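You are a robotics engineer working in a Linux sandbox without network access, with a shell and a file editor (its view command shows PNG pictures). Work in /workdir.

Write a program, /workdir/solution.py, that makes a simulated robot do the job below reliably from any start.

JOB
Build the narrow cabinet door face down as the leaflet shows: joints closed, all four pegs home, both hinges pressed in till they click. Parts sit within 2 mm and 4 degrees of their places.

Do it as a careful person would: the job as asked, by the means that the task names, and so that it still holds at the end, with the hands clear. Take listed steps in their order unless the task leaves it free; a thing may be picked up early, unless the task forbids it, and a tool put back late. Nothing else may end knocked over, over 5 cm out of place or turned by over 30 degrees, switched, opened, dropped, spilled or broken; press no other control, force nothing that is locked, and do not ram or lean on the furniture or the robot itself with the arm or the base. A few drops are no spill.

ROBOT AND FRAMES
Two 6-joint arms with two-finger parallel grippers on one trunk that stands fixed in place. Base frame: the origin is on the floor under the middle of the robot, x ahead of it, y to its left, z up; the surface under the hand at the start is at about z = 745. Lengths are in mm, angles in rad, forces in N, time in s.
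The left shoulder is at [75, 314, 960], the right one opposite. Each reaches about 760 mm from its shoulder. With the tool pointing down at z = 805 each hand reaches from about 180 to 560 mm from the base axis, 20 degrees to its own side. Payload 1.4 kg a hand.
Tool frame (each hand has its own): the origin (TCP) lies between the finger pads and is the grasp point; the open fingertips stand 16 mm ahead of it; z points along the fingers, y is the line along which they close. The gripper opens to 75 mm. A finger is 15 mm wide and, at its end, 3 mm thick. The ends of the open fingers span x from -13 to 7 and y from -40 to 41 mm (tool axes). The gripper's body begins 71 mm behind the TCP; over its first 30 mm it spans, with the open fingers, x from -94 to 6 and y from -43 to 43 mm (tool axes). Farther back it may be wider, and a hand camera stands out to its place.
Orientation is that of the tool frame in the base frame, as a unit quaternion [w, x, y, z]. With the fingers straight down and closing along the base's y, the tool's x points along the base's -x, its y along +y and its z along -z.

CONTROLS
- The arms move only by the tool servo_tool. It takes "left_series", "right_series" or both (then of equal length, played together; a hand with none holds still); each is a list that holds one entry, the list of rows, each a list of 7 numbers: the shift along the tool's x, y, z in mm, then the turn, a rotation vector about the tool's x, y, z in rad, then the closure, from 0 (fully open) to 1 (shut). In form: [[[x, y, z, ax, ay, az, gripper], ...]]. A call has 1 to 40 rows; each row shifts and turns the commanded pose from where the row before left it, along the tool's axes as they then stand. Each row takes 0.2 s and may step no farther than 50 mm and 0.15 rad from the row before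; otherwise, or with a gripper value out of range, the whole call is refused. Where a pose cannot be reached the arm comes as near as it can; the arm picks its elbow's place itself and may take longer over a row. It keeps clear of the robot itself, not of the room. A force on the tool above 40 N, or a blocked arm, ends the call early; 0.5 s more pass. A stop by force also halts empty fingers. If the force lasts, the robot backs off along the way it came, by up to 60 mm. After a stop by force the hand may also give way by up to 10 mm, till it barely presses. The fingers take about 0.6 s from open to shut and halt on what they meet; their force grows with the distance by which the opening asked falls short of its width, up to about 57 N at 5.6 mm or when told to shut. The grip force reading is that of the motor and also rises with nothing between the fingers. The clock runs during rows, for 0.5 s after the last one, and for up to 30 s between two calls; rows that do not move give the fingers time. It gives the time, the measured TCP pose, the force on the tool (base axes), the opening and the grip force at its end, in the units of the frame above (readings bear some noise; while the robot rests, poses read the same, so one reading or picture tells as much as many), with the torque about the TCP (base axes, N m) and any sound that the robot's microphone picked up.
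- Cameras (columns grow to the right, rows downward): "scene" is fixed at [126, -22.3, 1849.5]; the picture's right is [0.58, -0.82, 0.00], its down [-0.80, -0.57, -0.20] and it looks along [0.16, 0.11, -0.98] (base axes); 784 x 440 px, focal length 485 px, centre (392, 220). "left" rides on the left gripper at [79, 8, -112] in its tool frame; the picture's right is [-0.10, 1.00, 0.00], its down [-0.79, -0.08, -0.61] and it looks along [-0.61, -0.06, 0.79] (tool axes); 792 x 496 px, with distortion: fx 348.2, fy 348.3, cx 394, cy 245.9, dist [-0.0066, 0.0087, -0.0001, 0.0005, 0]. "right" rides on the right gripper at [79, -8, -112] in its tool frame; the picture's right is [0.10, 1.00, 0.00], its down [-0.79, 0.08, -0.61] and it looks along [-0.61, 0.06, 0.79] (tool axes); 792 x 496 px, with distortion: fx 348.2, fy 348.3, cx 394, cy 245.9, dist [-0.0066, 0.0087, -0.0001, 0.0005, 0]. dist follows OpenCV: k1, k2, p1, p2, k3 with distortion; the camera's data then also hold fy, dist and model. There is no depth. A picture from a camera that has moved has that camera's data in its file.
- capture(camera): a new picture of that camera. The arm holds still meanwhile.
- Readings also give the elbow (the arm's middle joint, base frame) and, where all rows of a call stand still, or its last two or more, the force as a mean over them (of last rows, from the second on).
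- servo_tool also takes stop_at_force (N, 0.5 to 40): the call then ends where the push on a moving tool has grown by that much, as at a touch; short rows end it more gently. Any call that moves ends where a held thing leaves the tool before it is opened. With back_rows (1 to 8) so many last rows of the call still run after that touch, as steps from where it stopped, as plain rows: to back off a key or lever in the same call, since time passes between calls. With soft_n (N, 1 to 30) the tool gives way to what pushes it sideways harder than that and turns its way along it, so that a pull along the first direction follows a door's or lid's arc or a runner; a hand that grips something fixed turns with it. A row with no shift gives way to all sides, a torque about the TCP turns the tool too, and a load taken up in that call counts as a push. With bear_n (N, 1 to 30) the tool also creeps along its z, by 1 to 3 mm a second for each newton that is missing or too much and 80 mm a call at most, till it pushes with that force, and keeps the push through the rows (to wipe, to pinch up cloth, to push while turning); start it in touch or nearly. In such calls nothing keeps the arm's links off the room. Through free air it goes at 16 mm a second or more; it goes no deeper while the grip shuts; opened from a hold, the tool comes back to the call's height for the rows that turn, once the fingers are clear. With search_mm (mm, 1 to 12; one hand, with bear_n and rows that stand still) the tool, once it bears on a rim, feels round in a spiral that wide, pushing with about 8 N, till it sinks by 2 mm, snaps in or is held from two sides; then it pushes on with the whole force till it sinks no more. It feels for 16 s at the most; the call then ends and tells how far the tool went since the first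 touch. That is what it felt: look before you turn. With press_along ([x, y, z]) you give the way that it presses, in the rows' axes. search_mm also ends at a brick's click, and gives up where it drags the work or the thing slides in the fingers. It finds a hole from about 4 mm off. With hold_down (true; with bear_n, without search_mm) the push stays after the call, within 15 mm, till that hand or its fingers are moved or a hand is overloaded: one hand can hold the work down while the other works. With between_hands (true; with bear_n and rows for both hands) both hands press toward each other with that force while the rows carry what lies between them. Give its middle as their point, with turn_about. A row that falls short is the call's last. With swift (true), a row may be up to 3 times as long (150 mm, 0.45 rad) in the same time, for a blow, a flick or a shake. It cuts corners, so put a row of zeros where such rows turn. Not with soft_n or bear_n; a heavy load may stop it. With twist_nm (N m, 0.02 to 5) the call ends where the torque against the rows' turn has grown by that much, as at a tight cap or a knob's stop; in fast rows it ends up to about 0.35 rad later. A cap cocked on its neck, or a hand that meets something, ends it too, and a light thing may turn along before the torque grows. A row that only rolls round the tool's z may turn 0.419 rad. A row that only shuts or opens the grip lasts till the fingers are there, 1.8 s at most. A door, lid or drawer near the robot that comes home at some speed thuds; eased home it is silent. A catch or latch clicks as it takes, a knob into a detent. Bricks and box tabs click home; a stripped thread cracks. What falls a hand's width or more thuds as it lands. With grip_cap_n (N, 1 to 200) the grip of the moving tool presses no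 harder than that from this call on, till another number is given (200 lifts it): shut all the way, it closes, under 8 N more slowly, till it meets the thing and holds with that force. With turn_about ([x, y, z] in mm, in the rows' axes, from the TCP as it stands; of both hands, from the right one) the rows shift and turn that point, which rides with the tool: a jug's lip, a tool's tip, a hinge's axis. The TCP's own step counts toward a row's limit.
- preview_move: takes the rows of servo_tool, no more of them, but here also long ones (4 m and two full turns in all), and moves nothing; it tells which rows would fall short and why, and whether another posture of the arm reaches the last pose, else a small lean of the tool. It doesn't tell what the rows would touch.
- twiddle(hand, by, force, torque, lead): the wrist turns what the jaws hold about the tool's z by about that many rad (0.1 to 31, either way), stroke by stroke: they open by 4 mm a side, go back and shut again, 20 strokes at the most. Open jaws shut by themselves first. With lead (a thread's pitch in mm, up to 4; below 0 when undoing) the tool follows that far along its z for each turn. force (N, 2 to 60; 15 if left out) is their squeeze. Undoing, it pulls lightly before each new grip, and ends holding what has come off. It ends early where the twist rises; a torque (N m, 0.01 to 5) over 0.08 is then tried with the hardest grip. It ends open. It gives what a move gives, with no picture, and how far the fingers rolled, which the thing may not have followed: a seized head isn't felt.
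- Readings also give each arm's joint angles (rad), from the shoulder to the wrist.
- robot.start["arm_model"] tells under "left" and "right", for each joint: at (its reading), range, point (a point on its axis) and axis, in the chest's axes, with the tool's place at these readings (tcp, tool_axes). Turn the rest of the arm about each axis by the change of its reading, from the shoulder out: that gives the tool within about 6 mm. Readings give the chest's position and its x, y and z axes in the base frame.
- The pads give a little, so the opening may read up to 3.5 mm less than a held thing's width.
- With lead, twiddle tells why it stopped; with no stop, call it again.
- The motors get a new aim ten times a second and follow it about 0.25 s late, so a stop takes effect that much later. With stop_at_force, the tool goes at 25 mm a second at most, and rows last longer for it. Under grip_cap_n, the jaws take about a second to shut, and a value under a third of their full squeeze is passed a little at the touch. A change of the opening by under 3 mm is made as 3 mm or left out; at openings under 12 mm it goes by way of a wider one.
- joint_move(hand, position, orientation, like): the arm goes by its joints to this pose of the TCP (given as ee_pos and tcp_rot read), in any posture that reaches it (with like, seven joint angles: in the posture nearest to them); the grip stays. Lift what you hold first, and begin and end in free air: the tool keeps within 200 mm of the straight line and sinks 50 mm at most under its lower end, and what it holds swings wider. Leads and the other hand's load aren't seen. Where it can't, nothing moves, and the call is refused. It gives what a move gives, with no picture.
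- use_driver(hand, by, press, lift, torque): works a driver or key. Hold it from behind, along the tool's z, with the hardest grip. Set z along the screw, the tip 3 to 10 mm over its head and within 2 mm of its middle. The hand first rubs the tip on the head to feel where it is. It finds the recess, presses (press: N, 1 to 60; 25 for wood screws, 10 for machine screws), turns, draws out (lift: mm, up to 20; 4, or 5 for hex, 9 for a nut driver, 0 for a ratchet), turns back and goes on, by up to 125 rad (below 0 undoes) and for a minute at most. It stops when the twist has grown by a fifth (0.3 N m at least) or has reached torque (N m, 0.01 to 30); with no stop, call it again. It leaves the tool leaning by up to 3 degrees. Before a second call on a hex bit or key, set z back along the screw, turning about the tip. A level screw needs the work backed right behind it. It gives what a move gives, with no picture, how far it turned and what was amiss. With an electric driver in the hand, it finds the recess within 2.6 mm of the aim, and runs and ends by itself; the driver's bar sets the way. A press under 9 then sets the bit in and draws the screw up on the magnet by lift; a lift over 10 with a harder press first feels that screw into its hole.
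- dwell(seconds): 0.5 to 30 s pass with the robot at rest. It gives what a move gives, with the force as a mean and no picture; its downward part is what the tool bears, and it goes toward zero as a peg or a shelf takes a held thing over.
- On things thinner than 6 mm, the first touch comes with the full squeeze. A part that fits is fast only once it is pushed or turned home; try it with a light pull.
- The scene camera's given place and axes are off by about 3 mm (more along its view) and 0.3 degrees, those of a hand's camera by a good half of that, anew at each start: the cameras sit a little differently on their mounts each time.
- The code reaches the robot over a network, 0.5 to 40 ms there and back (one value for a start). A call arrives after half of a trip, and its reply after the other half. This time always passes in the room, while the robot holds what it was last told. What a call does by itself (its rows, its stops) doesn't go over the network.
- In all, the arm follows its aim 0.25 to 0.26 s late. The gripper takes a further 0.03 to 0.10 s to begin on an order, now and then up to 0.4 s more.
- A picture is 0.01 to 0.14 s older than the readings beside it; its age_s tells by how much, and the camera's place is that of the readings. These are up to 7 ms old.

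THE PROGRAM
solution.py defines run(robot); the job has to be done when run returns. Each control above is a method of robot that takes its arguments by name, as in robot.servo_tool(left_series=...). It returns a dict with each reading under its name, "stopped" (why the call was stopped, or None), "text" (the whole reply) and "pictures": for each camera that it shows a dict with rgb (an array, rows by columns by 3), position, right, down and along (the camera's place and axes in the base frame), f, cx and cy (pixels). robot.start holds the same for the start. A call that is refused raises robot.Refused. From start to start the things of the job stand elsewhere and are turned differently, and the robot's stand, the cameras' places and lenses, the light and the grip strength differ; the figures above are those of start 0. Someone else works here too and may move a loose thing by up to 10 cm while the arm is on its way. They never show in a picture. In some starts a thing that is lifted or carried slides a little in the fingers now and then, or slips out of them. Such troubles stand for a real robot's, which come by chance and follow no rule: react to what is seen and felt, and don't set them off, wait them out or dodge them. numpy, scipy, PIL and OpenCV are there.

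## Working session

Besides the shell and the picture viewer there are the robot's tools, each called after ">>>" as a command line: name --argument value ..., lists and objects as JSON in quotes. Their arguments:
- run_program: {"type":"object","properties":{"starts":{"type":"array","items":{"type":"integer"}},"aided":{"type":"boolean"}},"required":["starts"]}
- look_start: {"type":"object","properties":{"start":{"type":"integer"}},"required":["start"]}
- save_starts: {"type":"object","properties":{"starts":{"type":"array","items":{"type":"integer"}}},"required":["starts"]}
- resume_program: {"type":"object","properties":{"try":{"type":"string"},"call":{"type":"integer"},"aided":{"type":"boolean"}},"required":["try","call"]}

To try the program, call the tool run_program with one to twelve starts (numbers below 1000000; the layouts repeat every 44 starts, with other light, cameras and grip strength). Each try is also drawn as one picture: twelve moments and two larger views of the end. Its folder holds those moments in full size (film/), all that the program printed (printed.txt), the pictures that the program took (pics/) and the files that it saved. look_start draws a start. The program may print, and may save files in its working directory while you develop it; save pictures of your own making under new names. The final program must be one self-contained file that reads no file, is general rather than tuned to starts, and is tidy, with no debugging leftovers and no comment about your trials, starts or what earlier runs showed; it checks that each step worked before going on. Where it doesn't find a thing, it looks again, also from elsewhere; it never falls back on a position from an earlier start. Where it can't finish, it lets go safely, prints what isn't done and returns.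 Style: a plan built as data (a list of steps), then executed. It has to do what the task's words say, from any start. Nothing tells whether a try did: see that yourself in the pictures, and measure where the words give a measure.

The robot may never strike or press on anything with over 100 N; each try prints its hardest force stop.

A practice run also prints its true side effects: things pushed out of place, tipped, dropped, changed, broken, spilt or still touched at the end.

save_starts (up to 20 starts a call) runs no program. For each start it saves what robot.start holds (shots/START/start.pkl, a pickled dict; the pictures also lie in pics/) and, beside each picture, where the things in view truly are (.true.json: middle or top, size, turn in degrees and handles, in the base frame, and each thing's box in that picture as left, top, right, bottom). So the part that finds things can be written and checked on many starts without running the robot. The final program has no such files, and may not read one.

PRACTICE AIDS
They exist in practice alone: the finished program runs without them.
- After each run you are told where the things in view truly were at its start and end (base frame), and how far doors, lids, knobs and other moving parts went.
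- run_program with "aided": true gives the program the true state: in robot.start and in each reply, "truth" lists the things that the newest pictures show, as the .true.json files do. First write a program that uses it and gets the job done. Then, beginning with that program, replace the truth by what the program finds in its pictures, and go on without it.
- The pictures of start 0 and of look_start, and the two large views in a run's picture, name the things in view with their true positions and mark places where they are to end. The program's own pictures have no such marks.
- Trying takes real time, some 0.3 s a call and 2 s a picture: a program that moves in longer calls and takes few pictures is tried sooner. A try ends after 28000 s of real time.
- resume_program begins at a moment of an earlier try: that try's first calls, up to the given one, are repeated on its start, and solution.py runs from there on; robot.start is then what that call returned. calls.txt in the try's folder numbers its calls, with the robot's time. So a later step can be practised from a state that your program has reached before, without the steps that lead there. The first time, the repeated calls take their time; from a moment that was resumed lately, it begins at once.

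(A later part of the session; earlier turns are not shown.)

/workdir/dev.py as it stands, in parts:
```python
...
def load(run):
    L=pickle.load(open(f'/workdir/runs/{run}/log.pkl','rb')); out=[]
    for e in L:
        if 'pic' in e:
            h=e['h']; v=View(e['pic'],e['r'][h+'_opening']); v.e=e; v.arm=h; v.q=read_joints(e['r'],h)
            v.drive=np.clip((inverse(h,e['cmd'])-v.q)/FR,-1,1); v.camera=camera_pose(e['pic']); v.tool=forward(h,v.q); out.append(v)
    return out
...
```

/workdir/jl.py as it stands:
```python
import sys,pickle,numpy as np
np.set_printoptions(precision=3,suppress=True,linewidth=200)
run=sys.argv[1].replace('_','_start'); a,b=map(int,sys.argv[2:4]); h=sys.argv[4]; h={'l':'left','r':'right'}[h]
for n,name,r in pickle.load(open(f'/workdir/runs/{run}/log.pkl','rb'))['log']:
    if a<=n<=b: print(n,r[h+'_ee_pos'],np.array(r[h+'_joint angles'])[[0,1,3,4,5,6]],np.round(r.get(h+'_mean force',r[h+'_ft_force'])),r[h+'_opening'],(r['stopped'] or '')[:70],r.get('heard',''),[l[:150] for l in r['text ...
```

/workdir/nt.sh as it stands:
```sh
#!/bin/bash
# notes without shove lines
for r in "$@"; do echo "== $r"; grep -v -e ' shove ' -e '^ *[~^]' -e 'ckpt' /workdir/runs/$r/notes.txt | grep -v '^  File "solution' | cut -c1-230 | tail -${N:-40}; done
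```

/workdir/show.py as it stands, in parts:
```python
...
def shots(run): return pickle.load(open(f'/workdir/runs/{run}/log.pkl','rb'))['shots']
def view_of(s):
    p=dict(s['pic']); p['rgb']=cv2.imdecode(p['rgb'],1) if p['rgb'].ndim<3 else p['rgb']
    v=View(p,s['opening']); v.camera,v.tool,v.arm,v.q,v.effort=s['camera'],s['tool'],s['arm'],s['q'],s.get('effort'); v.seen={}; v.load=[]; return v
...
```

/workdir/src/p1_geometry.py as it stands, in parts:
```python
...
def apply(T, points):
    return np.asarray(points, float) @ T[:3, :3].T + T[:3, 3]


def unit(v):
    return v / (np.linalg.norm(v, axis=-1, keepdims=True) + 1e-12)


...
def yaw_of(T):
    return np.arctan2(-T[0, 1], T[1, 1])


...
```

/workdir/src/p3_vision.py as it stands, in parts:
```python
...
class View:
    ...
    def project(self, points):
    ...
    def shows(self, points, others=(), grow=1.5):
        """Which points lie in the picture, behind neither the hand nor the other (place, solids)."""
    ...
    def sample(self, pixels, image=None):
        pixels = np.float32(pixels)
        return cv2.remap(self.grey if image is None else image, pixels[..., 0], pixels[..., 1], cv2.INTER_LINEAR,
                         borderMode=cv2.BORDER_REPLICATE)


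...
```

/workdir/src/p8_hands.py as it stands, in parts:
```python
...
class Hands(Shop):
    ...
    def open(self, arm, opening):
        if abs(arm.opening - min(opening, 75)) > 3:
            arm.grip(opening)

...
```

```bash
cd /workdir; ls runs/028_start13/pics | head -8; ls -la --time-style=full-iso runs/028_start*/notes.txt runs/028_start*/s0.ckpt; N=70 ./nt.sh 028_start9 | cut -c1-200
```

```text
000_left.json
000_left.png
000_right.json
000_right.png
000_scene.json
000_scene.png
005_right.json
005_right.png
-rw-r--r-- 1 agent agent  36462 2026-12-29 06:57:22.960886537 +0000 runs/028_start0/notes.txt
-rw-r--r-- 1 agent agent 379552 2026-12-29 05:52:33.987016100 +0000 runs/028_start0/s0.ckpt
-rw-r--r-- 1 agent agent  27118 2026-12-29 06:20:07.315627430 +0000 runs/028_start13/notes.txt
-rw-r--r-- 1 agent agent 379798 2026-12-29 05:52:52.971016901 +0000 runs/028_start13/s0.ckpt
-rw-r--r-- 1 agent agent  37702 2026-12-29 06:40:36.036377549 +0000 runs/028_start17/notes.txt
-rw-r--r-- 1 agent agent 379488 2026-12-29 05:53:25.331018266 +0000 runs/028_start17/s0.ckpt
-rw-r--r-- 1 agent agent  19077 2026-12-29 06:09:11.506857319 +0000 runs/028_start30/notes.txt
-rw-r--r-- 1 agent agent 379955 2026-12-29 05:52:33.969078965 +0000 runs/028_start30/s0.ckpt
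-rw-r--r-- 1 agent agent  11582 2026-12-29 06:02:37.908904726 +0000 runs/028_start41/notes.txt
-rw-r--r-- 1 agent agent 379476 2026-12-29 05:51:50.695014274 +0000 runs/028_start41/s0.ckpt
-rw-r--r-- 1 agent agent  14484 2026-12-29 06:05:32.668810454 +0000 runs/028_start9/notes.txt
-rw-r--r-- 1 agent agent 379941 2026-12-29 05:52:43.591016505 +0000 runs/028_start9/s0.ckpt
== 028_start9
[32] find plain stile True
[34] find panel True
[38] find rail True
[40] find hinge True
[44] PASSED bored stile against the fence
[44] STEP left rail 1 179.20
[49] fetch rail left 0.67 True [-190.09 -145.12    0.16] 0.00 grip [-3.    0.   19.68] [ 0.17  0.   -0.98]
[56] took rail left True 51.20 [ 0.04  0.72 -1.04  0.12  0.15  0.1 ]
[91] depth [ 0.23  0.   -0.   -0.    0.    0.  ]
[94] door rai [-49.7 124.4  -0. ] -0.0; stile [5.9 0.4 0. ]
[94] TRUTH boredsti [467, 110, 763] y0 t0; doorrai [418, 235, 763] y-1 t0; doorrai [244, -162, 763] y59 t0;
[94] PASSED left rail
[94] STEP right rail 1 107.26
[94] fetch rail left 3.56 True [-221.62 -274.79    0.14] 0.01 grip [ 8.54 -0.   19.53] [-0.64  0.   -0.77]
[99] SETBACK the left arm cannot reach that far
[101] STEP right rail 2 107.28
[113] fetch rail right 5.20 False [-221.68 -274.45    0.21] 0.02 grip [ 0.17  0.   19.5 ] [-0.17  0.   -0.98]
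[120] took rail right True 51.20 [-0.73 -0.74 -0.18 -0.23  0.28  0.08]
[130] fetch rail left 0.72 True [-136.47 -180.45   -0.02] 0.03 grip [ 3.   -0.   19.68] [-0.17  0.   -0.98]
[135] SETBACK the rail is not where it was
[137] find rail True
[139] unconfirmed rail True 55.96
[141] STEP right rail 3 71.59
[143] fetch rail left 2.73 True [-164.62 -132.61    0.15] 0.00 grip [ 6.58 -0.   20.1 ] [-0.5   0.   -0.87]
[147] SETBACK the left arm cannot reach that far
[149] STEP right rail 4 71.53
[154] fetch rail left 4.94 True [-164.49 -132.43    0.16] 0.01 grip [ 4.69 -0.   20.15] [-0.34  0.   -0.94]
[158] SETBACK the left arm cannot reach that far
[160] STEP right rail 5 71.50
[165] fetch rail right 4.94 False [-164.46 -132.4     0.18] 0.01 grip [-1.7  0.  18.7] [ 0.  0. -1.]
[181] took rail right True 51.20 [-1.28  2.48  0.05 -0.29  0.22  0.47]
[192] fetch rail right 0.70 True [-176.47 -120.09   -0.04] 0.04 grip [ 3.   -0.   19.68] [-0.17  0.   -0.98]
[200] took rail right True 51.20 [ 0.14 -0.41 -0.22  0.01  0.2  -0.2 ]
[239] depth [-0.16 -0.18  0.18 -0.    0.01  0.  ]
[242] door rai [-49.9 124.4  -0.1] 0.1; rai [ -50.3 -124.1    0.1] -180.0; stile [6.  0.1 0. ]
[242] TRUTH boredsti [467, 111, 763] y0 t0; doorrai [417, 235, 763] y1 t0; doorrai [416, -13, 763] y180 t0;
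[242] PASSED right rail
[242] STEP panel 1 113.91
[242] fetch panel right 4.00 True [ -50.85 -284.77    0.2 ] 0.01 grip [ 0.    4.73 20.15] [-0.   -0.34 -0.94]
[249] took panel right True 57.80 [-0.33  0.1  -0.29 -0.11  0.28 -0.16]
[285] door pan [-73.9  -0.8   0. ] 179.9; rai [-50.8 123.5  -0.1] 0.5; rai [ -50.  -124.1    0.1] -179.8; stile [ 6.4 -0.3  0. ]
[285] TRUTH boredsti [467, 111, 763] y0 t0; doorrai [417, 234, 763] y1 t0; doorrai [416, -12, 763] y179 t0; doorpan [393, 110, 760] y-1 t0; layouboa [571, 96, 436] y0 t0;
[312] door pan [-47.9  -1.5  -0. ] 180.0; rai [-50.6 122.8  -0.1] 1.0; rai [ -50.3 -123.7    0.1] -180.0; stile [ 6. -0.  0.]
[312] TRUTH boredsti [467, 111, 763] y0 t0; plainsti [359, 477, 763] y90 t0; doorrai [417, 234, 763] y1 t0; doorrai [416, -12, 763] y179 t0; doorpan [418, 110, 760] y0 t0; layouboa [571, 96, 436] y0 t
[312] PASSED panel
[312] STEP plain stile 1 182.77
[312] fetch plain stile left 5.72 True [-110.44  365.54    0.48] 1.02 grip [ -0.   -20.17  19.5 ] [ 0.    0.17 -0.98]
[325] took plain stile left True 51.80 [ 0.31  0.1   1.24 -0.02 -0.14  0.06]
[330] tips [array([-102.69,  121.98,   -0.12]), array([-102.25, -123.73,    0.05])]
[359] door pla [-116.8   -1.4    1.4] 179.8; pan [-47.9  -1.6  -0. ] -179.9; rai [-50.7 122.8  -0.1] 1.0; rai [ -50.2 -123.7    0.1] -179.9; stile [6.  0.2 0. ]
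[362] door pla [-115.9   -1.4    0. ] 179.9; pan [-48.4  -1.5   0. ] -180.0; rai [-50.9 122.8  -0.1] 1.0; rai [ -50.4 -123.7    0.1] -179.9; stile [5.9 0.3 0. ]
[362] SETBACK no room to push
[364] STEP plain stile 2 11.39
[364] SETBACK no room to push
[366] STEP plain stile 3 11.39
[366] SETBACK no room to push
[368] STEP plain stile 4 11.39
[368] SETBACK no room to push
[370] STEP plain stile 5 11.39
[370] SETBACK no room to push
[372] STEP plain stile 6 11.39
[372] SETBACK no room to push
[374] STEP plain stile 7 11.39
[374] SETBACK no room to push
[376] STEP plain stile 8 11.39
[376] SETBACK no room to push
[380] END ['plain stile', 'far left peg', 'far right peg', 'near right peg', 'near left peg', 'left hinge', 'right hinge'] time 732.60 cpu 150.12
```

```bash
cd /workdir; N=200 ./nt.sh 028_start41 | head -24 | cut -c1-200;  N=400 ./nt.sh 028_start17 | head -14| cut -c1-200; python3 jl.py 028_9 94 101 r;  python3 jl.py 028_9 94 101 l; python3 jl.py 028_41 43 51 l; python3 jl.py 028_41 43 51 r
```

```text
== 028_start41
[32] find plain stile True
[34] find panel True
[38] find rail True
[40] PASSED bored stile against the fence
[40] STEP left rail 1 147.81
[45] fetch rail right 5.05 False [-198.83  -97.74    0.06] 0.00 grip [-1.7  0.  18.7] [ 0.  0. -1.]
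[49] SETBACK the right arm cannot reach that far
[51] STEP left rail 2 147.84
[60] fetch rail right 6.69 False [-198.61  -97.78    0.04] 0.01 grip [ 2.18  0.   19.81] [-0.34  0.   -0.94]
[68] took rail right True 51.10 [ 0.52  0.84 -0.2   0.02 -0.1   0.  ]
[78] fetch rail left 0.68 True [-130.54  -60.44   -0.  ] 0.02 grip [-3.    0.   19.68] [ 0.17  0.   -0.98]
[88] took rail left True 50.90 [ 0.19  0.08  0.14  0.32  0.25 -0.04]
[126] depth [-0.17 -0.06  0.37 -0.    0.01  0.  ]
[129] door rai [-50.1 124.    0. ] 0.0; stile [ 5. -1.  0.]
[129] TRUTH boredsti [456, -6, 763] y0 t0; doorrai [406, 119, 763] y0 t0; doorrai [217, -243, 763] y-4 t0;
[129] PASSED left rail
[129] STEP right rail 1 116.62
[129] fetch rail right 5.16 False [-236.59 -238.41   -0.34] 0.46 grip [ 0.17  0.   19.5 ] [-0.17  0.   -0.98]
[141] took rail right True 51.10 [-0.02 -0.04 -0.09 -0.1   0.58  0.01]
[150] fetch rail right 0.71 True [-135.79 -118.75   -0.01] 0.02 grip [ 3.   -0.   19.68] [-0.17  0.   -0.98]
[160] took rail right True 51.10 [ 0.04  0.24  0.61  0.05 -0.2  -0.05]
[190] depth [-0.07  0.38  0.18  0.    0.   -0.  ]
[193] door rai [-50.1 124.1  -0. ] -0.0; rai [ -49.9 -123.6   -0. ] 179.9; stile [ 6.  -1.1  0. ]
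== 028_start17
[32] find plain stile True
[34] find panel True
[38] find rail True
[40] PASSED bored stile against the fence
[40] STEP left rail 1 179.73
[42] fetch rail left 1.36 True [-223.69 -145.07    0.2 ] 0.00 grip [-4.69  0.   20.15] [ 0.34  0.   -0.94]
[54] SETBACK the rail is not reached by the fingers
[56] find rail True
[60] STEP left rail 2 179.53
[62] fetch rail left 3.91 True [-223.71 -145.39    0.22] 0.00 grip [-6.58  0.   20.1 ] [ 0.5   0.   -0.87]
[76] took rail left True 51.00 [ 0.28  0.48  0.79  0.37 -0.07 -0.05]
[115] depth [ 2.38 -0.39 -0.44 -0.    0.    0.  ]
[118] door rai [-49.1 123.5  -0. ] 0.3; stile [3.3 0.6 0. ]
95 [252.9, -335.3, 1002.9] [-0.145 -0.129  1.854  1.408  1.574 -0.145] [ 0. -0. -0.] 74.9   []
96 [252.9, -335.3, 1002.9] [-0.145 -0.129  1.854  1.408  1.574 -0.145] [0. 0. 0.] 74.9   []
98 [252.9, -335.3, 1002.9] [-0.145 -0.129  1.854  1.408  1.574 -0.145] [ 0.  0. -0.] 74.9   []
100 [252.9, -335.3, 1002.9] [-0.145 -0.129  1.854  1.408  1.574 -0.145] [ 0. -0. -0.] 74.9   []
101 [252.9, -335.3, 1002.9] [-0.145 -0.129  1.854  1.408  1.574 -0.145] [ 0. -0.  0.] 74.9   []
95 [415.0, 236.0, 803.6] [0.185 0.499 1.918 0.517 1.628 0.161] [-0.  0. -1.] 61.1   []
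96 [237.0, -169.5, 819.0] [ 1.086  0.723  1.585  0.361  0.99  -0.902] [0. 0. 0.] 61.1   []
98 [241.6, -168.7, 801.0] [ 1.077  0.761  1.595  0.314  0.988 -0.916] [-0.  0.  0.] 61.1   []
100 [241.7, -168.6, 800.8] [ 1.077  0.761  1.595  0.314  0.988 -0.916] [-0.  0.  1.] 61.1   []
101 [243.4, -166.4, 863.7] [ 1.072  0.658  1.497  0.529  0.988 -0.923] [-0.  0. -1.] 61.1   []
43 [255.1, 334.7, 1002.6] [-0.145 -0.126  1.852  1.401  1.569 -0.147] [-1.  0.  0.] 75.1   []
44 [255.1, 334.7, 1002.6] [-0.145 -0.126  1.852  1.401  1.569 -0.147] [-0.  0.  0.] 75.1   []
46 [255.1, 334.7, 1002.6] [-0.145 -0.126  1.852  1.403  1.569 -0.147] [-0.  0.  0.] 75.1   []
48 [255.1, 334.7, 1002.6] [-0.145 -0.126  1.852  1.403  1.569 -0.147] [0. 0. 0.] 75.1   []
50 [255.1, 334.7, 1002.6] [-0.145 -0.126  1.852  1.403  1.569 -0.147] [-0.  0.  0.] 75.1   []
51 [255.1, 334.7, 1002.6] [-0.145 -0.126  1.852  1.403  1.569 -0.147] [ 0.  1. -0.] 75.1   []
43 [268.5, -103.8, 896.9] [ 0.757  0.326  1.785  1.253  1.318 -1.457] [ 0.  0. -0.] 75.1   []
44 [265.7, -100.2, 834.6] [ 0.761  0.421  1.922  1.037  1.295 -1.552] [ 0. -0.  1.] 75.1   []
46 [248.8, -100.5, 809.9] [ 0.846  0.379  2.093  0.667  1.571 -0.206] [ 0. -0.  1.] 75.1   []
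48 [250.1, -98.8, 794.0] [ 0.846  0.424  2.107  0.606  1.571 -0.206] [ 0. -0.  1.] 75.1   []
50 [249.9, -98.9, 793.9] [ 0.846  0.424  2.107  0.606  1.571 -0.206] [ 0. -0.  1.] 75.1   []
51 [252.0, -99.6, 863.5] [ 0.841  0.269  1.993  0.866  1.576 -0.202] [-0.  0. -1.] 75.1   []
```

```bash
cd /workdir; cat t_groove.py; cat multi.py; cat dev.py | head -60; cat replay.py
```

```text
from t_survey import *
def contrast(J,view,rail,side):
    xs=np.linspace(-20,20,21); zs=np.array([16,9.5,3.]); 
    P=apply(rail.T,np.array([[(x,26*side,z) for x in xs] for z in zs]))
    toward=unit(view.eye-P[1,10]); face=side*rail.T[:3,1]
    if toward@face<0.15: return None
    ok=view.shows(P.reshape(-1,3),J.screens(view,rail),3).reshape(3,-1).all(0)
    if ok.sum()<8: return None
    uv=view.project(P); px=np.linalg.norm(uv[0,10]-uv[2,10])
    g=np.median(view.sample(uv)[:,ok],1)
    return toward@face,px,g,np.log(g[1])-np.log(g[[0,2]]).mean()
for run in sys.argv[1:]:
    J=replay(run); A=align(J)
    for rail,t in zip(J.rails,[t for t in J.truth.values() if 'rail' in t['name']]):
        J.chart.put(rail,A@truth_pose(t),variances(2,2,.1,.001,.001,.02)); rail.known=True
    for v in J.all:
        J.chart.aim(v)
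        for rail in J.rails:
            T0=rail.T
            fit=locate(v,RAIL,[rail.T],variances(4,4,3,.01,.01,.03),10,J.screens(v,rail))
            if fit.score<0.5: continue
            rail.T=fit.T
            for side in(-1,1):
                c=contrast(J,v,rail,side)
                if c and c[1]>4: print('G' if side<0 else 'P','%.2f %.1f %.2f'%(c[0],c[1],c[3]),*c[2].astype(int))
            rail.T=T0
"""multi.py [-s scale -c cols -k crop -p] run:n,n run:n"""
from show import *
a=argparse.ArgumentParser();a.add_argument('x',nargs='*');a.add_argument('-c',type=int,default=4);a.add_argument('-s',type=float,default=1.5);a.add_argument('-k',default='262,70,522,290');a.add_argument('-p',action='store_true')
a=a.parse_args(); ims=[]
for x in a.x:
    run,ns=x.split(':'); S=shots(run.replace('_','_start') if 'start' not in run else run)
    for n in map(int,ns.split(',')):
        s=min(S,key=lambda s:abs(s['n']-n)); v=view_of(s)
        im=draw(v,[] if a.p else [(SH[nm],T,(255,200,0) if h and sc else (0,255,0) if sc else (0,0,255)) for nm,T,sc,h in s['things'] if nm!='bench' or sc],a.s,[int(x) for x in a.k.split(',')] if a.k!='-' else None)
        cv2.putText(im,'%s:%d'%(run.split('_')[1],s['n']),(3,16),0,0.6,(0,255,255),2); ims.append(im)
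import os
if os.path.exists('/workdir/v/a.png'): os.remove('/workdir/v/a.png')
mont(ims,'/workdir/v/a.png',min(a.c,len(ims)))
import sys,pickle,os
sys.path.insert(0,'/workdir/src')
from p4_chart import *
from mont import mont
np.set_printoptions(precision=2,suppress=True,linewidth=190)
FR=np.array([.008,.028,.018,.016,.013,.015])
def load(run):
    L=pickle.load(open(f'/workdir/runs/{run}/log.pkl','rb')); out=[]
    for e in L:
        if 'pic' in e:
            h=e['h']; v=View(e['pic'],e['r'][h+'_opening']); v.e=e; v.arm=h; v.q=read_joints(e['r'],h)
            v.drive=np.clip((inverse(h,e['cmd'])-v.q)/FR,-1,1); v.camera=camera_pose(e['pic']); v.tool=forward(h,v.q); out.append(v)
    return out
def start_of(s): return pickle.load(open(f'/workdir/shots/{s%44}/start.pkl','rb'))
def truth_pose(t):
    if 'hinge' in t['name']:
        R=rz(np.radians(t['yaw']+90))@ry(-np.radians(t['tilt'])); return pose(R,np.array(t['centre'])-R@(-.3,0,36))
    return at(t['centre'][0],t['centre'][1],754,np.radians(t['yaw']+90))
def draw(view,items,scale=1,crop=None,gamma=0.8,flip=True):
    im=(255*(np.clip(view.colour[:,:,::-1],0,255)/255.)**gamma).astype(np.uint8)
    x0=y0=0
    if crop is not None:
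        x0,y0,x1,y1=[int(c) for c in crop]; im=cv2.copyMakeBorder(im,300,300,300,300,0)[y0+300:y1+300,x0+300:x1+300]
    im=cv2.resize(im,None,fx=scale,fy=scale,interpolation=cv2.INTER_CUBIC)
    for shape,T,col in items:
        idx,uv,n,sg,_=contour(view,shape,T)
        for u in (uv-(x0,y0)+0.5)*scale-0.5: cv2.circle(im,(int(u[0]*16),int(u[1]*16)),12,col,-1,cv2.LINE_AA,4)
    return im[::-1,::-1].copy() if flip else im
"""perception-only replay of a logged run"""
import sys,pickle,time,glob
sys.path.insert(0,'/workdir/src')
from p9_job import *
from dev import truth_pose,draw,mont
np.set_printoptions(precision=2,suppress=True,linewidth=200)
class Fake:
    def __init__(s,start): s.start=start
def replay(run,verbose=False):
    L=pickle.load(open(f'/workdir/runs/{run}/log.pkl','rb'))
    J=Job(Fake(L['start'])); it=iter(L['shots']); J.all=[]; J.truth={}
    def picture(arm):
        s=next(it); assert s['arm']==arm.hand
        J.chart.travelled(arm.hand,np.linalg.norm(s['q']-arm.q)); arm.q=s['q']
        v=View(s['pic'],s['opening']); v.arm,v.q,v.effort,v.seen,v.load=s['arm'],s['q'],np.array([s['drive'],np.zeros(6)]),{},[]
        v.truth=s['truth']; J.chart.aim(v); J.all.append(v)
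        for t in s['truth'] or []: J.truth[(t['name'],tuple(t['centre']))]=t
        return v
    J.picture=picture; J.travel=lambda arm,q:None
    J.look_at=lambda point,distance,*wanted,arms=None,**k: J.look(arms[0],*wanted)
    for h in ('right','left'): J.calibrate(h)
    return J
def err(J,thing):
    key={'bored stile':'bored','plain stile':'plain','panel':'panel','rail':'rail','hinge':'hinge','peg':'peg','bench':'bored'}[thing.name]
    c=[truth_pose(t) for t in J.truth.values() if key in t['name']]
    if not c: return None
    T=min(c,key=lambda T:np.linalg.norm(T[:3,3]-thing.T[:3,3])); g=gap(T,thing.T)
    if key in('rail','panel'): g=min([gap(T@at(yaw=a),thing.T) for a in(0,np.pi)],key=lambda g:np.linalg.norm(g[3:]))
    g[3:]/=DEG; return g
if __name__=='__main__':
    for run in sys.argv[1:]:
        J=replay(run)
        print(run,'bored',err(J,J.bored),'bench',err(J,J.bench))
        print('   ',' '.join('%s%s/%s'%(v.arm[0],*[('%.2f'%v.seen[t].score if t in v.seen else '-') for t in (J.bored,J.bench)]) for v in J.all))
```

```bash
cd /workdir; cat show.py; cat > t_flip.py <<'EOF'
from show import *
import glob
# groove evidence per logged view (uses logged poses), with the truth for the right side
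def ev(v,T):
    side=np.sign(apply(inv(T),v.eye)[1])
    points=apply(T,[[(x,26*side,z) for x in range(-20,21,2)] for z in (16,9.5,3)])
    shown,pixels=v.shows(points.reshape(-1,3),(),3).reshape(3,-1).all(0),v.project(points)
    h=np.linalg.norm(pixels[0,10]-pixels[2,10])
    if shown.sum()<8 or h<6: return None
    g=np.median(v.sample(pixels)[:,shown],1); u,m,l=np.log(g+1)
    face=unit(v.eye-points[1,10])@(side*T[:3,1])
    return side,h,m-(u+l)/2,g,face,shown.sum(),np.linalg.norm(v.eye-points[1,10])
for run in sys.argv[1:]:
    S=shots(run); 
    for s in S:
        tr=[t for t in s['truth'] or [] if 'rail' in t['name']]
        if not tr or s['n']>200: continue
        v=None
        for nm,T,sc,h in s['things']:
            if nm=='rail' and sc and not h:
                t=min(tr,key=lambda t:np.linalg.norm(np.array(t['centre'][:2])-T[:2,3]))
                if np.linalg.norm(np.array(t['centre'][:2])-T[:2,3])>35: continue
                v=v or view_of(s); e=ev(v,T)
                if e is None: continue
                right=np.cos(yaw_of(T)-np.radians(t['yaw']+90))>0
                grooved=(e[0]<0)==right
                print(run,s['n'],'G' if grooved else 'P','ok ' if right else 'REV','h %.1f c %.2f face %.2f n %d d %d'%(e[1],e[2],e[4],e[5],e[6]),e[3].astype(int),'<<<' if (e[2]<-0.1)!=grooved else '')
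EOF
python3 t_flip.py 028_start9 028_start41 028_start17 | cut -c1-120 | awk '$4=="REV" || /<<</'
```

```text
"""show.py run n1 n2 ... [-s scale] [-c cols] [-k crop] [-p plain]: overlays of logged views"""
import sys,pickle,argparse
sys.path.insert(0,'/workdir/src')
from p9_job import *
from dev import draw,mont
SH={'bored stile':BORED_STILE,'plain stile':PLAIN_STILE,'panel':PANEL,'rail':RAIL,'hinge':HINGE,'peg':PEG,'bench':BENCH}
def shots(run): return pickle.load(open(f'/workdir/runs/{run}/log.pkl','rb'))['shots']
def view_of(s):
    p=dict(s['pic']); p['rgb']=cv2.imdecode(p['rgb'],1) if p['rgb'].ndim<3 else p['rgb']
    v=View(p,s['opening']); v.camera,v.tool,v.arm,v.q,v.effort=s['camera'],s['tool'],s['arm'],s['q'],s.get('effort'); v.seen={}; v.load=[]; return v
if __name__=='__main__':
    a=argparse.ArgumentParser();a.add_argument('run');a.add_argument('n',nargs='*',type=int);a.add_argument('-c',type=int,default=2);a.add_argument('-s',type=float,default=1);a.add_argument('-k');a.add_argument('-p',action='store_true');a.add_argument('-l',nargs=2,type=int)
    a=a.parse_args(); S=shots(a.run)
    if not a.n:
        for s in S:
            if not a.l or a.l[0]<=s['n']<=a.l[1]: print(s['n'],s['arm'][0],' '.join('%s%s:%s'%('*'*h,n[:3],'%.2f'%sc if sc else '-') for n,T,sc,h in s['things'] if sc or h))
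    else:
        ims=[]
        for n in a.n:
            s=min(S,key=lambda s:abs(s['n']-n)); v=view_of(s)
            im=draw(v,[] if a.p else [(SH[nm],T,(255,200,0) if h else (0,255,0) if sc else (0,0,255)) for nm,T,sc,h in s['things'] if nm!='bench' or sc],a.s,[int(x) for x in a.k.split(',')] if a.k else None)
            cv2.putText(im,str(s['n']),(3,16),0,0.6,(0,255,255),2); ims.append(im)
        mont(ims,'/workdir/v/a.png',min(a.c,len(ims)))
028_start9 97 G ok  h 27.1 c 0.03 face -0.14 n 21 d 162 [112 119 118] <<<
028_start9 99 G REV h 28.3 c 0.02 face -0.13 n 21 d 154 [112 118 119] <<<
028_start9 103 P REV h 14.0 c 0.04 face 0.49 n 21 d 183 [96 92 81] 
028_start9 115 G ok  h 8.9 c 0.08 face -0.10 n 21 d 179 [132 156 156] <<<
028_start9 117 G ok  h 10.4 c 0.09 face -0.11 n 21 d 162 [ 89 108 109] <<<
028_start9 130 G ok  h 9.7 c 0.03 face -0.10 n 21 d 169 [100 106 105] <<<
028_start9 145 G ok  h 23.3 c -0.01 face -0.12 n 21 d 167 [133 132 133] <<<
028_start9 147 G REV h 25.4 c 0.04 face -0.13 n 21 d 157 [105 114 115] <<<
028_start9 156 G ok  h 19.6 c 0.04 face -0.11 n 21 d 171 [115 124 124] <<<
028_start9 158 G REV h 22.1 c 0.07 face -0.12 n 21 d 158 [106 121 121] <<<
028_start9 171 G ok  h 12.5 c 0.03 face -0.11 n 21 d 176 [146 153 151] <<<
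028_start9 173 G REV h 14.6 c 0.00 face -0.12 n 21 d 162 [145 144 141] <<<
028_start41 40 P REV h 8.4 c -0.00 face 0.35 n 21 d 288 [146 131 118] 
028_start41 42 P REV h 18.0 c 0.12 face 0.73 n 21 d 251 [137 120  83] 
028_start41 47 G ok  h 12.2 c 0.05 face -0.10 n 21 d 179 [124 134 131] <<<
028_start41 49 G REV h 14.1 c 0.04 face -0.11 n 21 d 164 [ 96 105 105] <<<
028_start41 53 P REV h 15.5 c 0.04 face 0.54 n 21 d 183 [88 86 76] 
028_start41 64 G ok  h 6.3 c 0.12 face -0.12 n 21 d 165 [ 88 112 112] <<<
028_start41 134 G ok  h 8.4 c 0.15 face -0.11 n 21 d 181 [ 98 137 140] <<<
028_start41 136 G ok  h 10.1 c 0.09 face -0.12 n 21 d 165 [ 88 103 100] <<<
028_start41 150 G ok  h 9.3 c 0.12 face -0.12 n 21 d 173 [ 87 110 110] <<<
028_start17 40 G REV h 7.0 c -0.37 face 0.31 n 21 d 267 [172 105 135] 
```

```bash
cd /workdir; python3 jl.py 028_17 42 56 l; python3 jl.py 028_17 556 570 l; grep -n '^\[5[4-7]' runs/028_start17/notes.txt | grep -v shove | cut -c1-200; sed -n 44,56p runs/028_start17/calls.txt
```

```text
43 [252.5, 333.7, 1002.9] [-0.141 -0.136  1.859  1.403  1.573 -0.138] [ 0. -0.  0.] 75.0   []
44 [252.5, 333.7, 1002.9] [-0.141 -0.136  1.859  1.403  1.573 -0.138] [ 1.  0. -1.] 75.0   []
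45 [375.8, -127.2, 805.4] [ 0.89   1.122  0.792  1.077  1.189 -1.222] [ 1. -1.  0.] 75.0   []
47 [376.1, -134.4, 805.3] [ 0.899  1.121  0.798  1.044  1.194 -1.211] [-2.  2.  0.] 75.0   []
49 [377.7, -137.0, 790.7] [ 0.902  1.145  0.81   1.002  1.201 -1.208] [0. 0. 1.] 75.0   []
50 [376.7, -137.0, 786.8] [ 0.902  1.147  0.822  0.986  1.197 -1.203] [ 1. -0.  1.] 75.0   []
51 [374.4, -135.4, 784.6] [ 0.902  1.147  0.829  0.99   1.194 -1.21 ] [ 0. -0.  0.] 75.0   []
52 [375.2, -135.8, 788.6] [ 0.902  1.141  0.822  1.     1.194 -1.215] [-2.  2.  0.] 75.0   []
53 [373.8, -134.0, 781.6] [ 0.902  1.148  0.838  0.986  1.197 -1.208] [-0.  0.  4.] 75.0   []
54 [377.5, -137.7, 792.2] [ 0.902  1.145  0.801  1.009  1.199 -1.208] [-2.  3.  0.] 75.0   []
55 [377.4, -137.8, 792.2] [ 0.902  1.145  0.801  1.009  1.199 -1.208] [-2.  3.  0.] 75.0   []
56 [385.2, -139.3, 855.5] [ 0.894  1.112  0.621  1.189  1.201 -1.211] [-1.  1. -0.] 75.0   []
557 [585.9, -113.5, 838.3] [ 0.628  1.124  0.918  0.168  1.405 -0.051] [ 0. -0. -1.] 29.7   []
558 [610.8, 291.9, 826.1] [0.103 0.848 1.328 0.424 2.049 0.794] [ 0. -0.  0.] 29.7   []
560 [611.1, 288.4, 814.5] [0.108 0.866 1.347 0.386 2.049 0.796] [0. 0. 1.] 29.7   []
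562 [610.6, 288.2, 797.5] [0.11  0.89  1.379 0.323 2.049 0.787] [-0.  0.  1.] 29.7   []
563 [611.6, 286.6, 798.1] [0.113 0.89  1.379 0.319 2.054 0.792] [0. 0. 1.] 29.7   []
564 [610.6, 286.5, 795.8] [0.117 0.894 1.379 0.318 2.061 0.796] [-1.  0.  1.] 29.7   []
565 [614.6, 288.5, 800.9] [0.11  0.894 1.361 0.328 2.054 0.796] [-3.  0.  1.] 29.7   []
566 [613.4, 288.2, 800.9] [0.108 0.895 1.351 0.347 2.049 0.796] [-2.  0.  1.] 29.7   []
567 [613.6, 288.3, 800.5] [0.108 0.897 1.349 0.347 2.047 0.796] [-0. -0.  1.] 29.7   []
568 [613.7, 288.3, 800.2] [0.108 0.897 1.351 0.347 2.047 0.796] [-0. -0.  1.] 29.7   []
569 [615.4, 288.6, 865.9] [0.106 0.803 1.25  0.531 2.046 0.792] [-0. -1. -1.] 29.7   []
570 [572.8, 289.5, 896.9] [0.003 0.906 0.843 1.075 1.532 0.045] [-4. -0. -1.] 29.7   []
8:[54] SETBACK the rail is not reached by the fingers
9:[56] find rail True
296:[543] touch [ 0.45  0.5   9.85  0.01 -0.01 -0.  ] [19.8   0.31 33.2 ]
305:[553] pressed 7 [ 2.72 -0.88 -1.38 -0.01 -0.01 -0.  ] [19.8   0.31 33.2 ]
306:[556] left True [-0.02 -0.02 -0.52  0.   -0.    0.  ]
307:[556] TRUTH boredsti [612, 10, 763] y-1 t0; plainsti [511, 12, 763] y179 t0; walnupeg [598, -114, 775] y13 t0; walnupeg [564, 249, 772] y-2 t0; walnupeg [615, 292, 772] y-1 t0; walnupeg [603, 134,
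308:[556] PASSED far right peg
309:[556] ckpt s6 call 556
310:[556] STEP near right peg 1 inf
311:[556] fetch peg left 3.78 True [ -1.75 283.28  -0.02] 0.06 grip [-5.4  -5.4  38.36] [ 0.45  0.45 -0.77]
312:[567] SETBACK the peg is not reached by the fingers
313:[569] find peg True
314:[571] unconfirmed peg False 5.61
315:[573] unconfirmed peg False 4.13
316:[575] unconfirmed peg False 4.15
317:[579] unconfirmed peg False 10.62
44 154.5 s joint_move
45 162.1 s servo_tool
46 162.1 s capture
47 163.3 s servo_tool
48 163.3 s capture
49 165.0 s servo_tool
50 166.1 s servo_tool
51 167.4 s servo_tool
52 168.9 s servo_tool
53 170.4 s servo_tool
54 171.9 s servo_tool
55 173.0 s servo_tool
56 175.3 s servo_tool
```

```bash
cd /workdir; rm -f v/a.png; python3 multi.py 028_17:45,47,560,562 -s 1 -c 2 -k -
```

```text
(no output)
```

View /workdir/v/a.png

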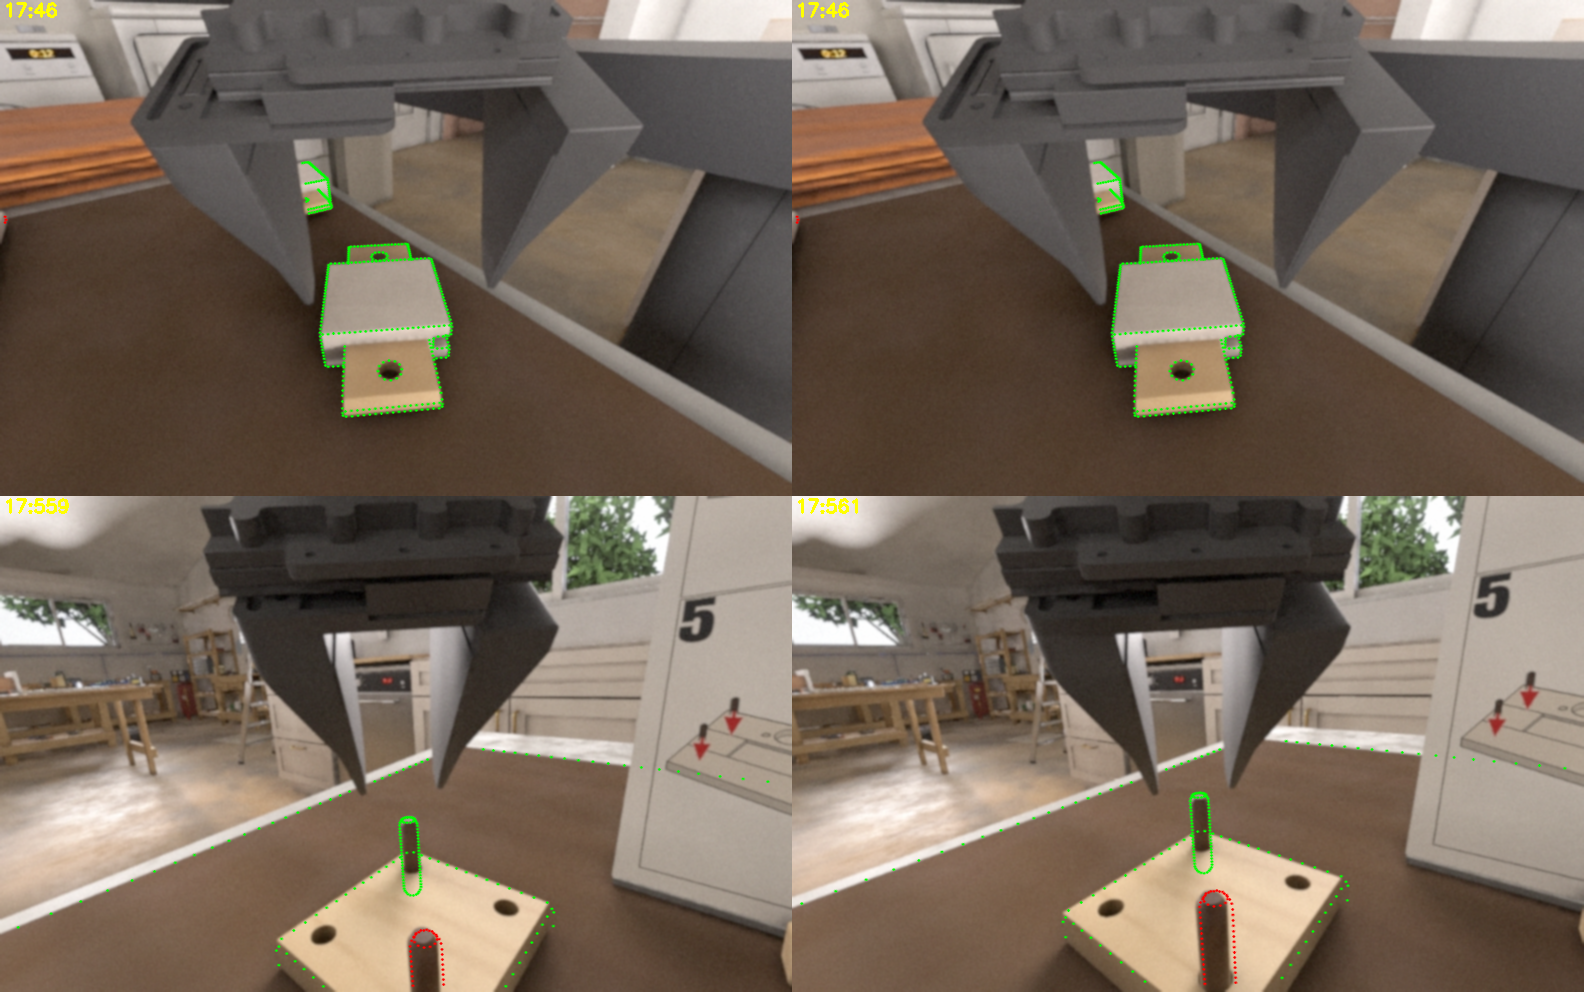

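```bash
cd /workdir; cat > t_force.py <<'EOF'
import pickle,numpy as np,sys,glob
np.set_printoptions(precision=1,suppress=True,linewidth=200)
F=[];W=[]
for run in glob.glob('runs/028_start*'):
    L=pickle.load(open(run+'/log.pkl','rb'))['log']; last={}
    for n,name,r in L:
        for h in('left','right'):
            p=np.array(r[h+'_ee_pos'])
            if h in last and np.linalg.norm(p-last[h])>0.5 and p[2]>850 and not r['stopped'] and name=='servo_tool':
                F.append(r.get(h+'_mean force',r[h+'_ft_force'])); W.append((run[-7:],n,h,p,r[h+'_joint angles'][3]))
            last[h]=p
F=np.array(F); print(len(F)); 
for q in(50,90,99,99.8,100): print(q,np.percentile(abs(F[:,2]),q),np.percentile(np.linalg.norm(F[:,:2],axis=1),q))
for k in np.argsort(-np.linalg.norm(F,axis=1))[:14]: print(F[k],W[k])
print(L[50][2]['text'])
EOF
python3 t_force.py; grep -v -e TRUTH runs/028_start30/notes.txt | grep -v shove | sed -n '/STEP plain stile 1/,$p' | cut -c1-190 | head -24
```

```text
754
50 0.57 2.06007219144439
90 0.93 3.226561484200762
99 1.2523000000000024 3.812343597887759
99.8 1.6 3.976376347874417
100 1.8 4.118652692325489
[-2.3  3.4 -0.3] ('start17', 996, 'left', array([ 468.1, -105. ,  915.2]), 0.679)
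[-4.  -0.1 -0.6] ('start17', 570, 'left', array([572.8, 289.5, 896.9]), 0.843)
[-3.2  2.3 -0.7] ('start17', 596, 'left', array([501.7, 132.6, 912.9]), 0.805)
[-2.8  2.7 -0.7] ('start17', 811, 'left', array([463.8, -85.4, 909. ]), 0.606)
[-3.8 -1.1 -0.4] ('start17', 627, 'left', array([567.7, 335.7, 904.9]), 0.756)
[3.9 0.2 0.4] ('start17', 988, 'left', array([563.3, 275.8, 894.5]), 0.841)
[ 0.7 -3.8 -0.1] ('start17', 842, 'left', array([ 317.6, -101.6,  905.6]), 0.949)
[ 3.5 -1.6  0.5] ('start17', 582, 'left', array([507.4,  91.1, 899.2]), 0.885)
[-1.8 -3.3 -1. ] ('_start9', 5, 'right', array([382.2, 117.5, 917.1]), 0.853)
[-3.3 -1.7 -0.8] ('start17', 1012, 'right', array([ 523. , -245.5,  902.3]), 0.611)
[-3.7 -0.1 -0.8] ('start17', 986, 'left', array([562.3, 257.2, 906.8]), 0.691)
[ 3.8 -0.1  0.4] ('start17', 836, 'left', array([562.4, 276.1, 895.3]), 0.831)
[-3.7  0.7 -0.8] ('start17', 625, 'left', array([547.2, 262.5, 895.5]), 0.984)
[-3.  -2.1 -1. ] ('start13', 5, 'right', array([446.7,  -5.5, 919.8]), 0.74)
time: 180.6
left_ee_pos: [442.3, 112.4, 775.8]
left_tcp_rot: [0.102, 0.005, 0.995, -0.006]
left_ft_force: [-3.0, 0.4, 0.3]
left_mean force: [-2.57, 0.93, -0.36]
left_moment: [-0.02, 0.02, 0.01]
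left_opening: 51.1
left_finger_force: 54.3
left_joint angles: [0.443, 0.766, 0.0, 1.587, 0.597, 1.646, 0.426]
left_elbow: [243.9, 213.2, 1149.9]
right_ee_pos: [254.0, -335.4, 1002.9]
right_tcp_rot: [0.009, 0.002, 1.0, -0.002]
right_ft_force: [0.7, 0.1, -0.2]
right_mean force: [-0.01, 0.11, -0.09]
right_moment: [-0.02, 0.0, -0.01]
right_opening: 75.0
right_finger_force: 0.0
right_joint angles: [-0.148, -0.133, 0.0, 1.855, 1.401, 1.571, -0.145]
right_elbow: [45.0, -298.1, 1222.1]
left joints allow a turn about the tool's z of: [2.443, -1.571]
chest position: [-0.1, -0.0, 960.0]
chest axes: [[1.0, 0.0, 0.0], [0.0, 1.0, 0.0], [0.0, 0.0, 1.0]]
[214] STEP plain stile 1 182.54
[214] fetch plain stile left 5.40 True [-110.69  365.08    1.43] 1.13 grip [ -0.  -18.3  18.7] [ 0.  0. -1.]
[227] took plain stile left True 51.60 [ 0.31 -0.09  1.15 -0.1  -0.13 -0.23]
[233] tips [array([-102.37, -122.8 ,    0.08]), array([-102.92,  121.72,    0.08])]
[275] door pla [-131.8    0.4    1.5] 179.9; pan [-48.    0.3  -0. ] -180.0; rai [ -50.3 -123.     0.1] 179.6; rai [-50.9 122.8   0.1] 1.0; stile [ 6.4 -1.6  0. ]
[301] door pla [-121.3   -0.9    1.3] 179.7; pan [-48.    0.3  -0. ] -180.0; rai [ -50.3 -123.     0.1] 179.6; rai [-50.9 122.8   0.1] 1.0; stile [ 6.1 -2.   0. ]
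[322] door pla [-120.8   -1.6    1.4] -179.7; pan [-48.    0.2  -0. ] -180.0; rai [ -50.3 -123.1    0.1] 179.6; rai [-51.  122.7   0.1] 1.0; stile [ 6.5 -1.3  0. ]
[340] door pla [-121.2    1.3    1.2] 179.8; pan [-48.    0.2  -0. ] -180.0; rai [ -50.3 -123.1    0.1] 179.6; rai [-50.9 122.7   0.1] 1.0; stile [ 6.3 -1.1  0. ]
[357] door pla [-127.4   -2.5    1.6] -180.0; pan [-48.    0.3  -0. ] -180.0; rai [ -50.3 -123.     0.1] 179.6; rai [-50.9 122.7   0.1] 1.0; stile [ 6.1 -1.6  0. ]
[360] door pla [-127.    -2.5    0.1] -179.5; pan [-47.9   0.3  -0. ] -180.0; rai [ -50.2 -123.     0.1] 179.6; rai [-50.9 122.7   0.1] 1.0; stile [ 6.  -1.5  0. ]
[360] STEP plain stile 2 19.25
[360] fetch plain stile left 3.57 True [-126.95   -2.45    0.14] 0.00 grip [-0.   -3.   19.68] [ 0.    0.17 -0.98]
[369] took plain stile left True 51.60 [-0.06  1.05  0.78 -0.09  0.09 -0.33]
[370] tips [array([-102.16, -122.71,    0.1 ]), array([-102.96,  121.72,    0.1 ])]
[386] door pla [-117.4   -1.5    0.6] 179.8; pan [-47.9   0.1  -0. ] -179.9; rai [ -50.2 -123.2    0.1] 179.6; rai [-51.  122.5   0.1] 1.0; stile [ 6.3 -0.3  0. ]
[389] door pla [-117.4   -1.2    0.2] 179.7; pan [-47.9   0.1  -0. ] -179.9; rai [ -50.2 -123.1    0.1] 179.6; rai [-51.  122.5   0.1] 1.1; stile [ 6.3 -0.3  0. ]
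[389] SETBACK no room to push
[391] STEP plain stile 3 12.43
[391] SETBACK no room to push
[393] STEP plain stile 4 12.43
[393] SETBACK no room to push
[395] STEP plain stile 5 12.43
[395] SETBACK no room to push
[397] STEP plain stile 6 12.43
```

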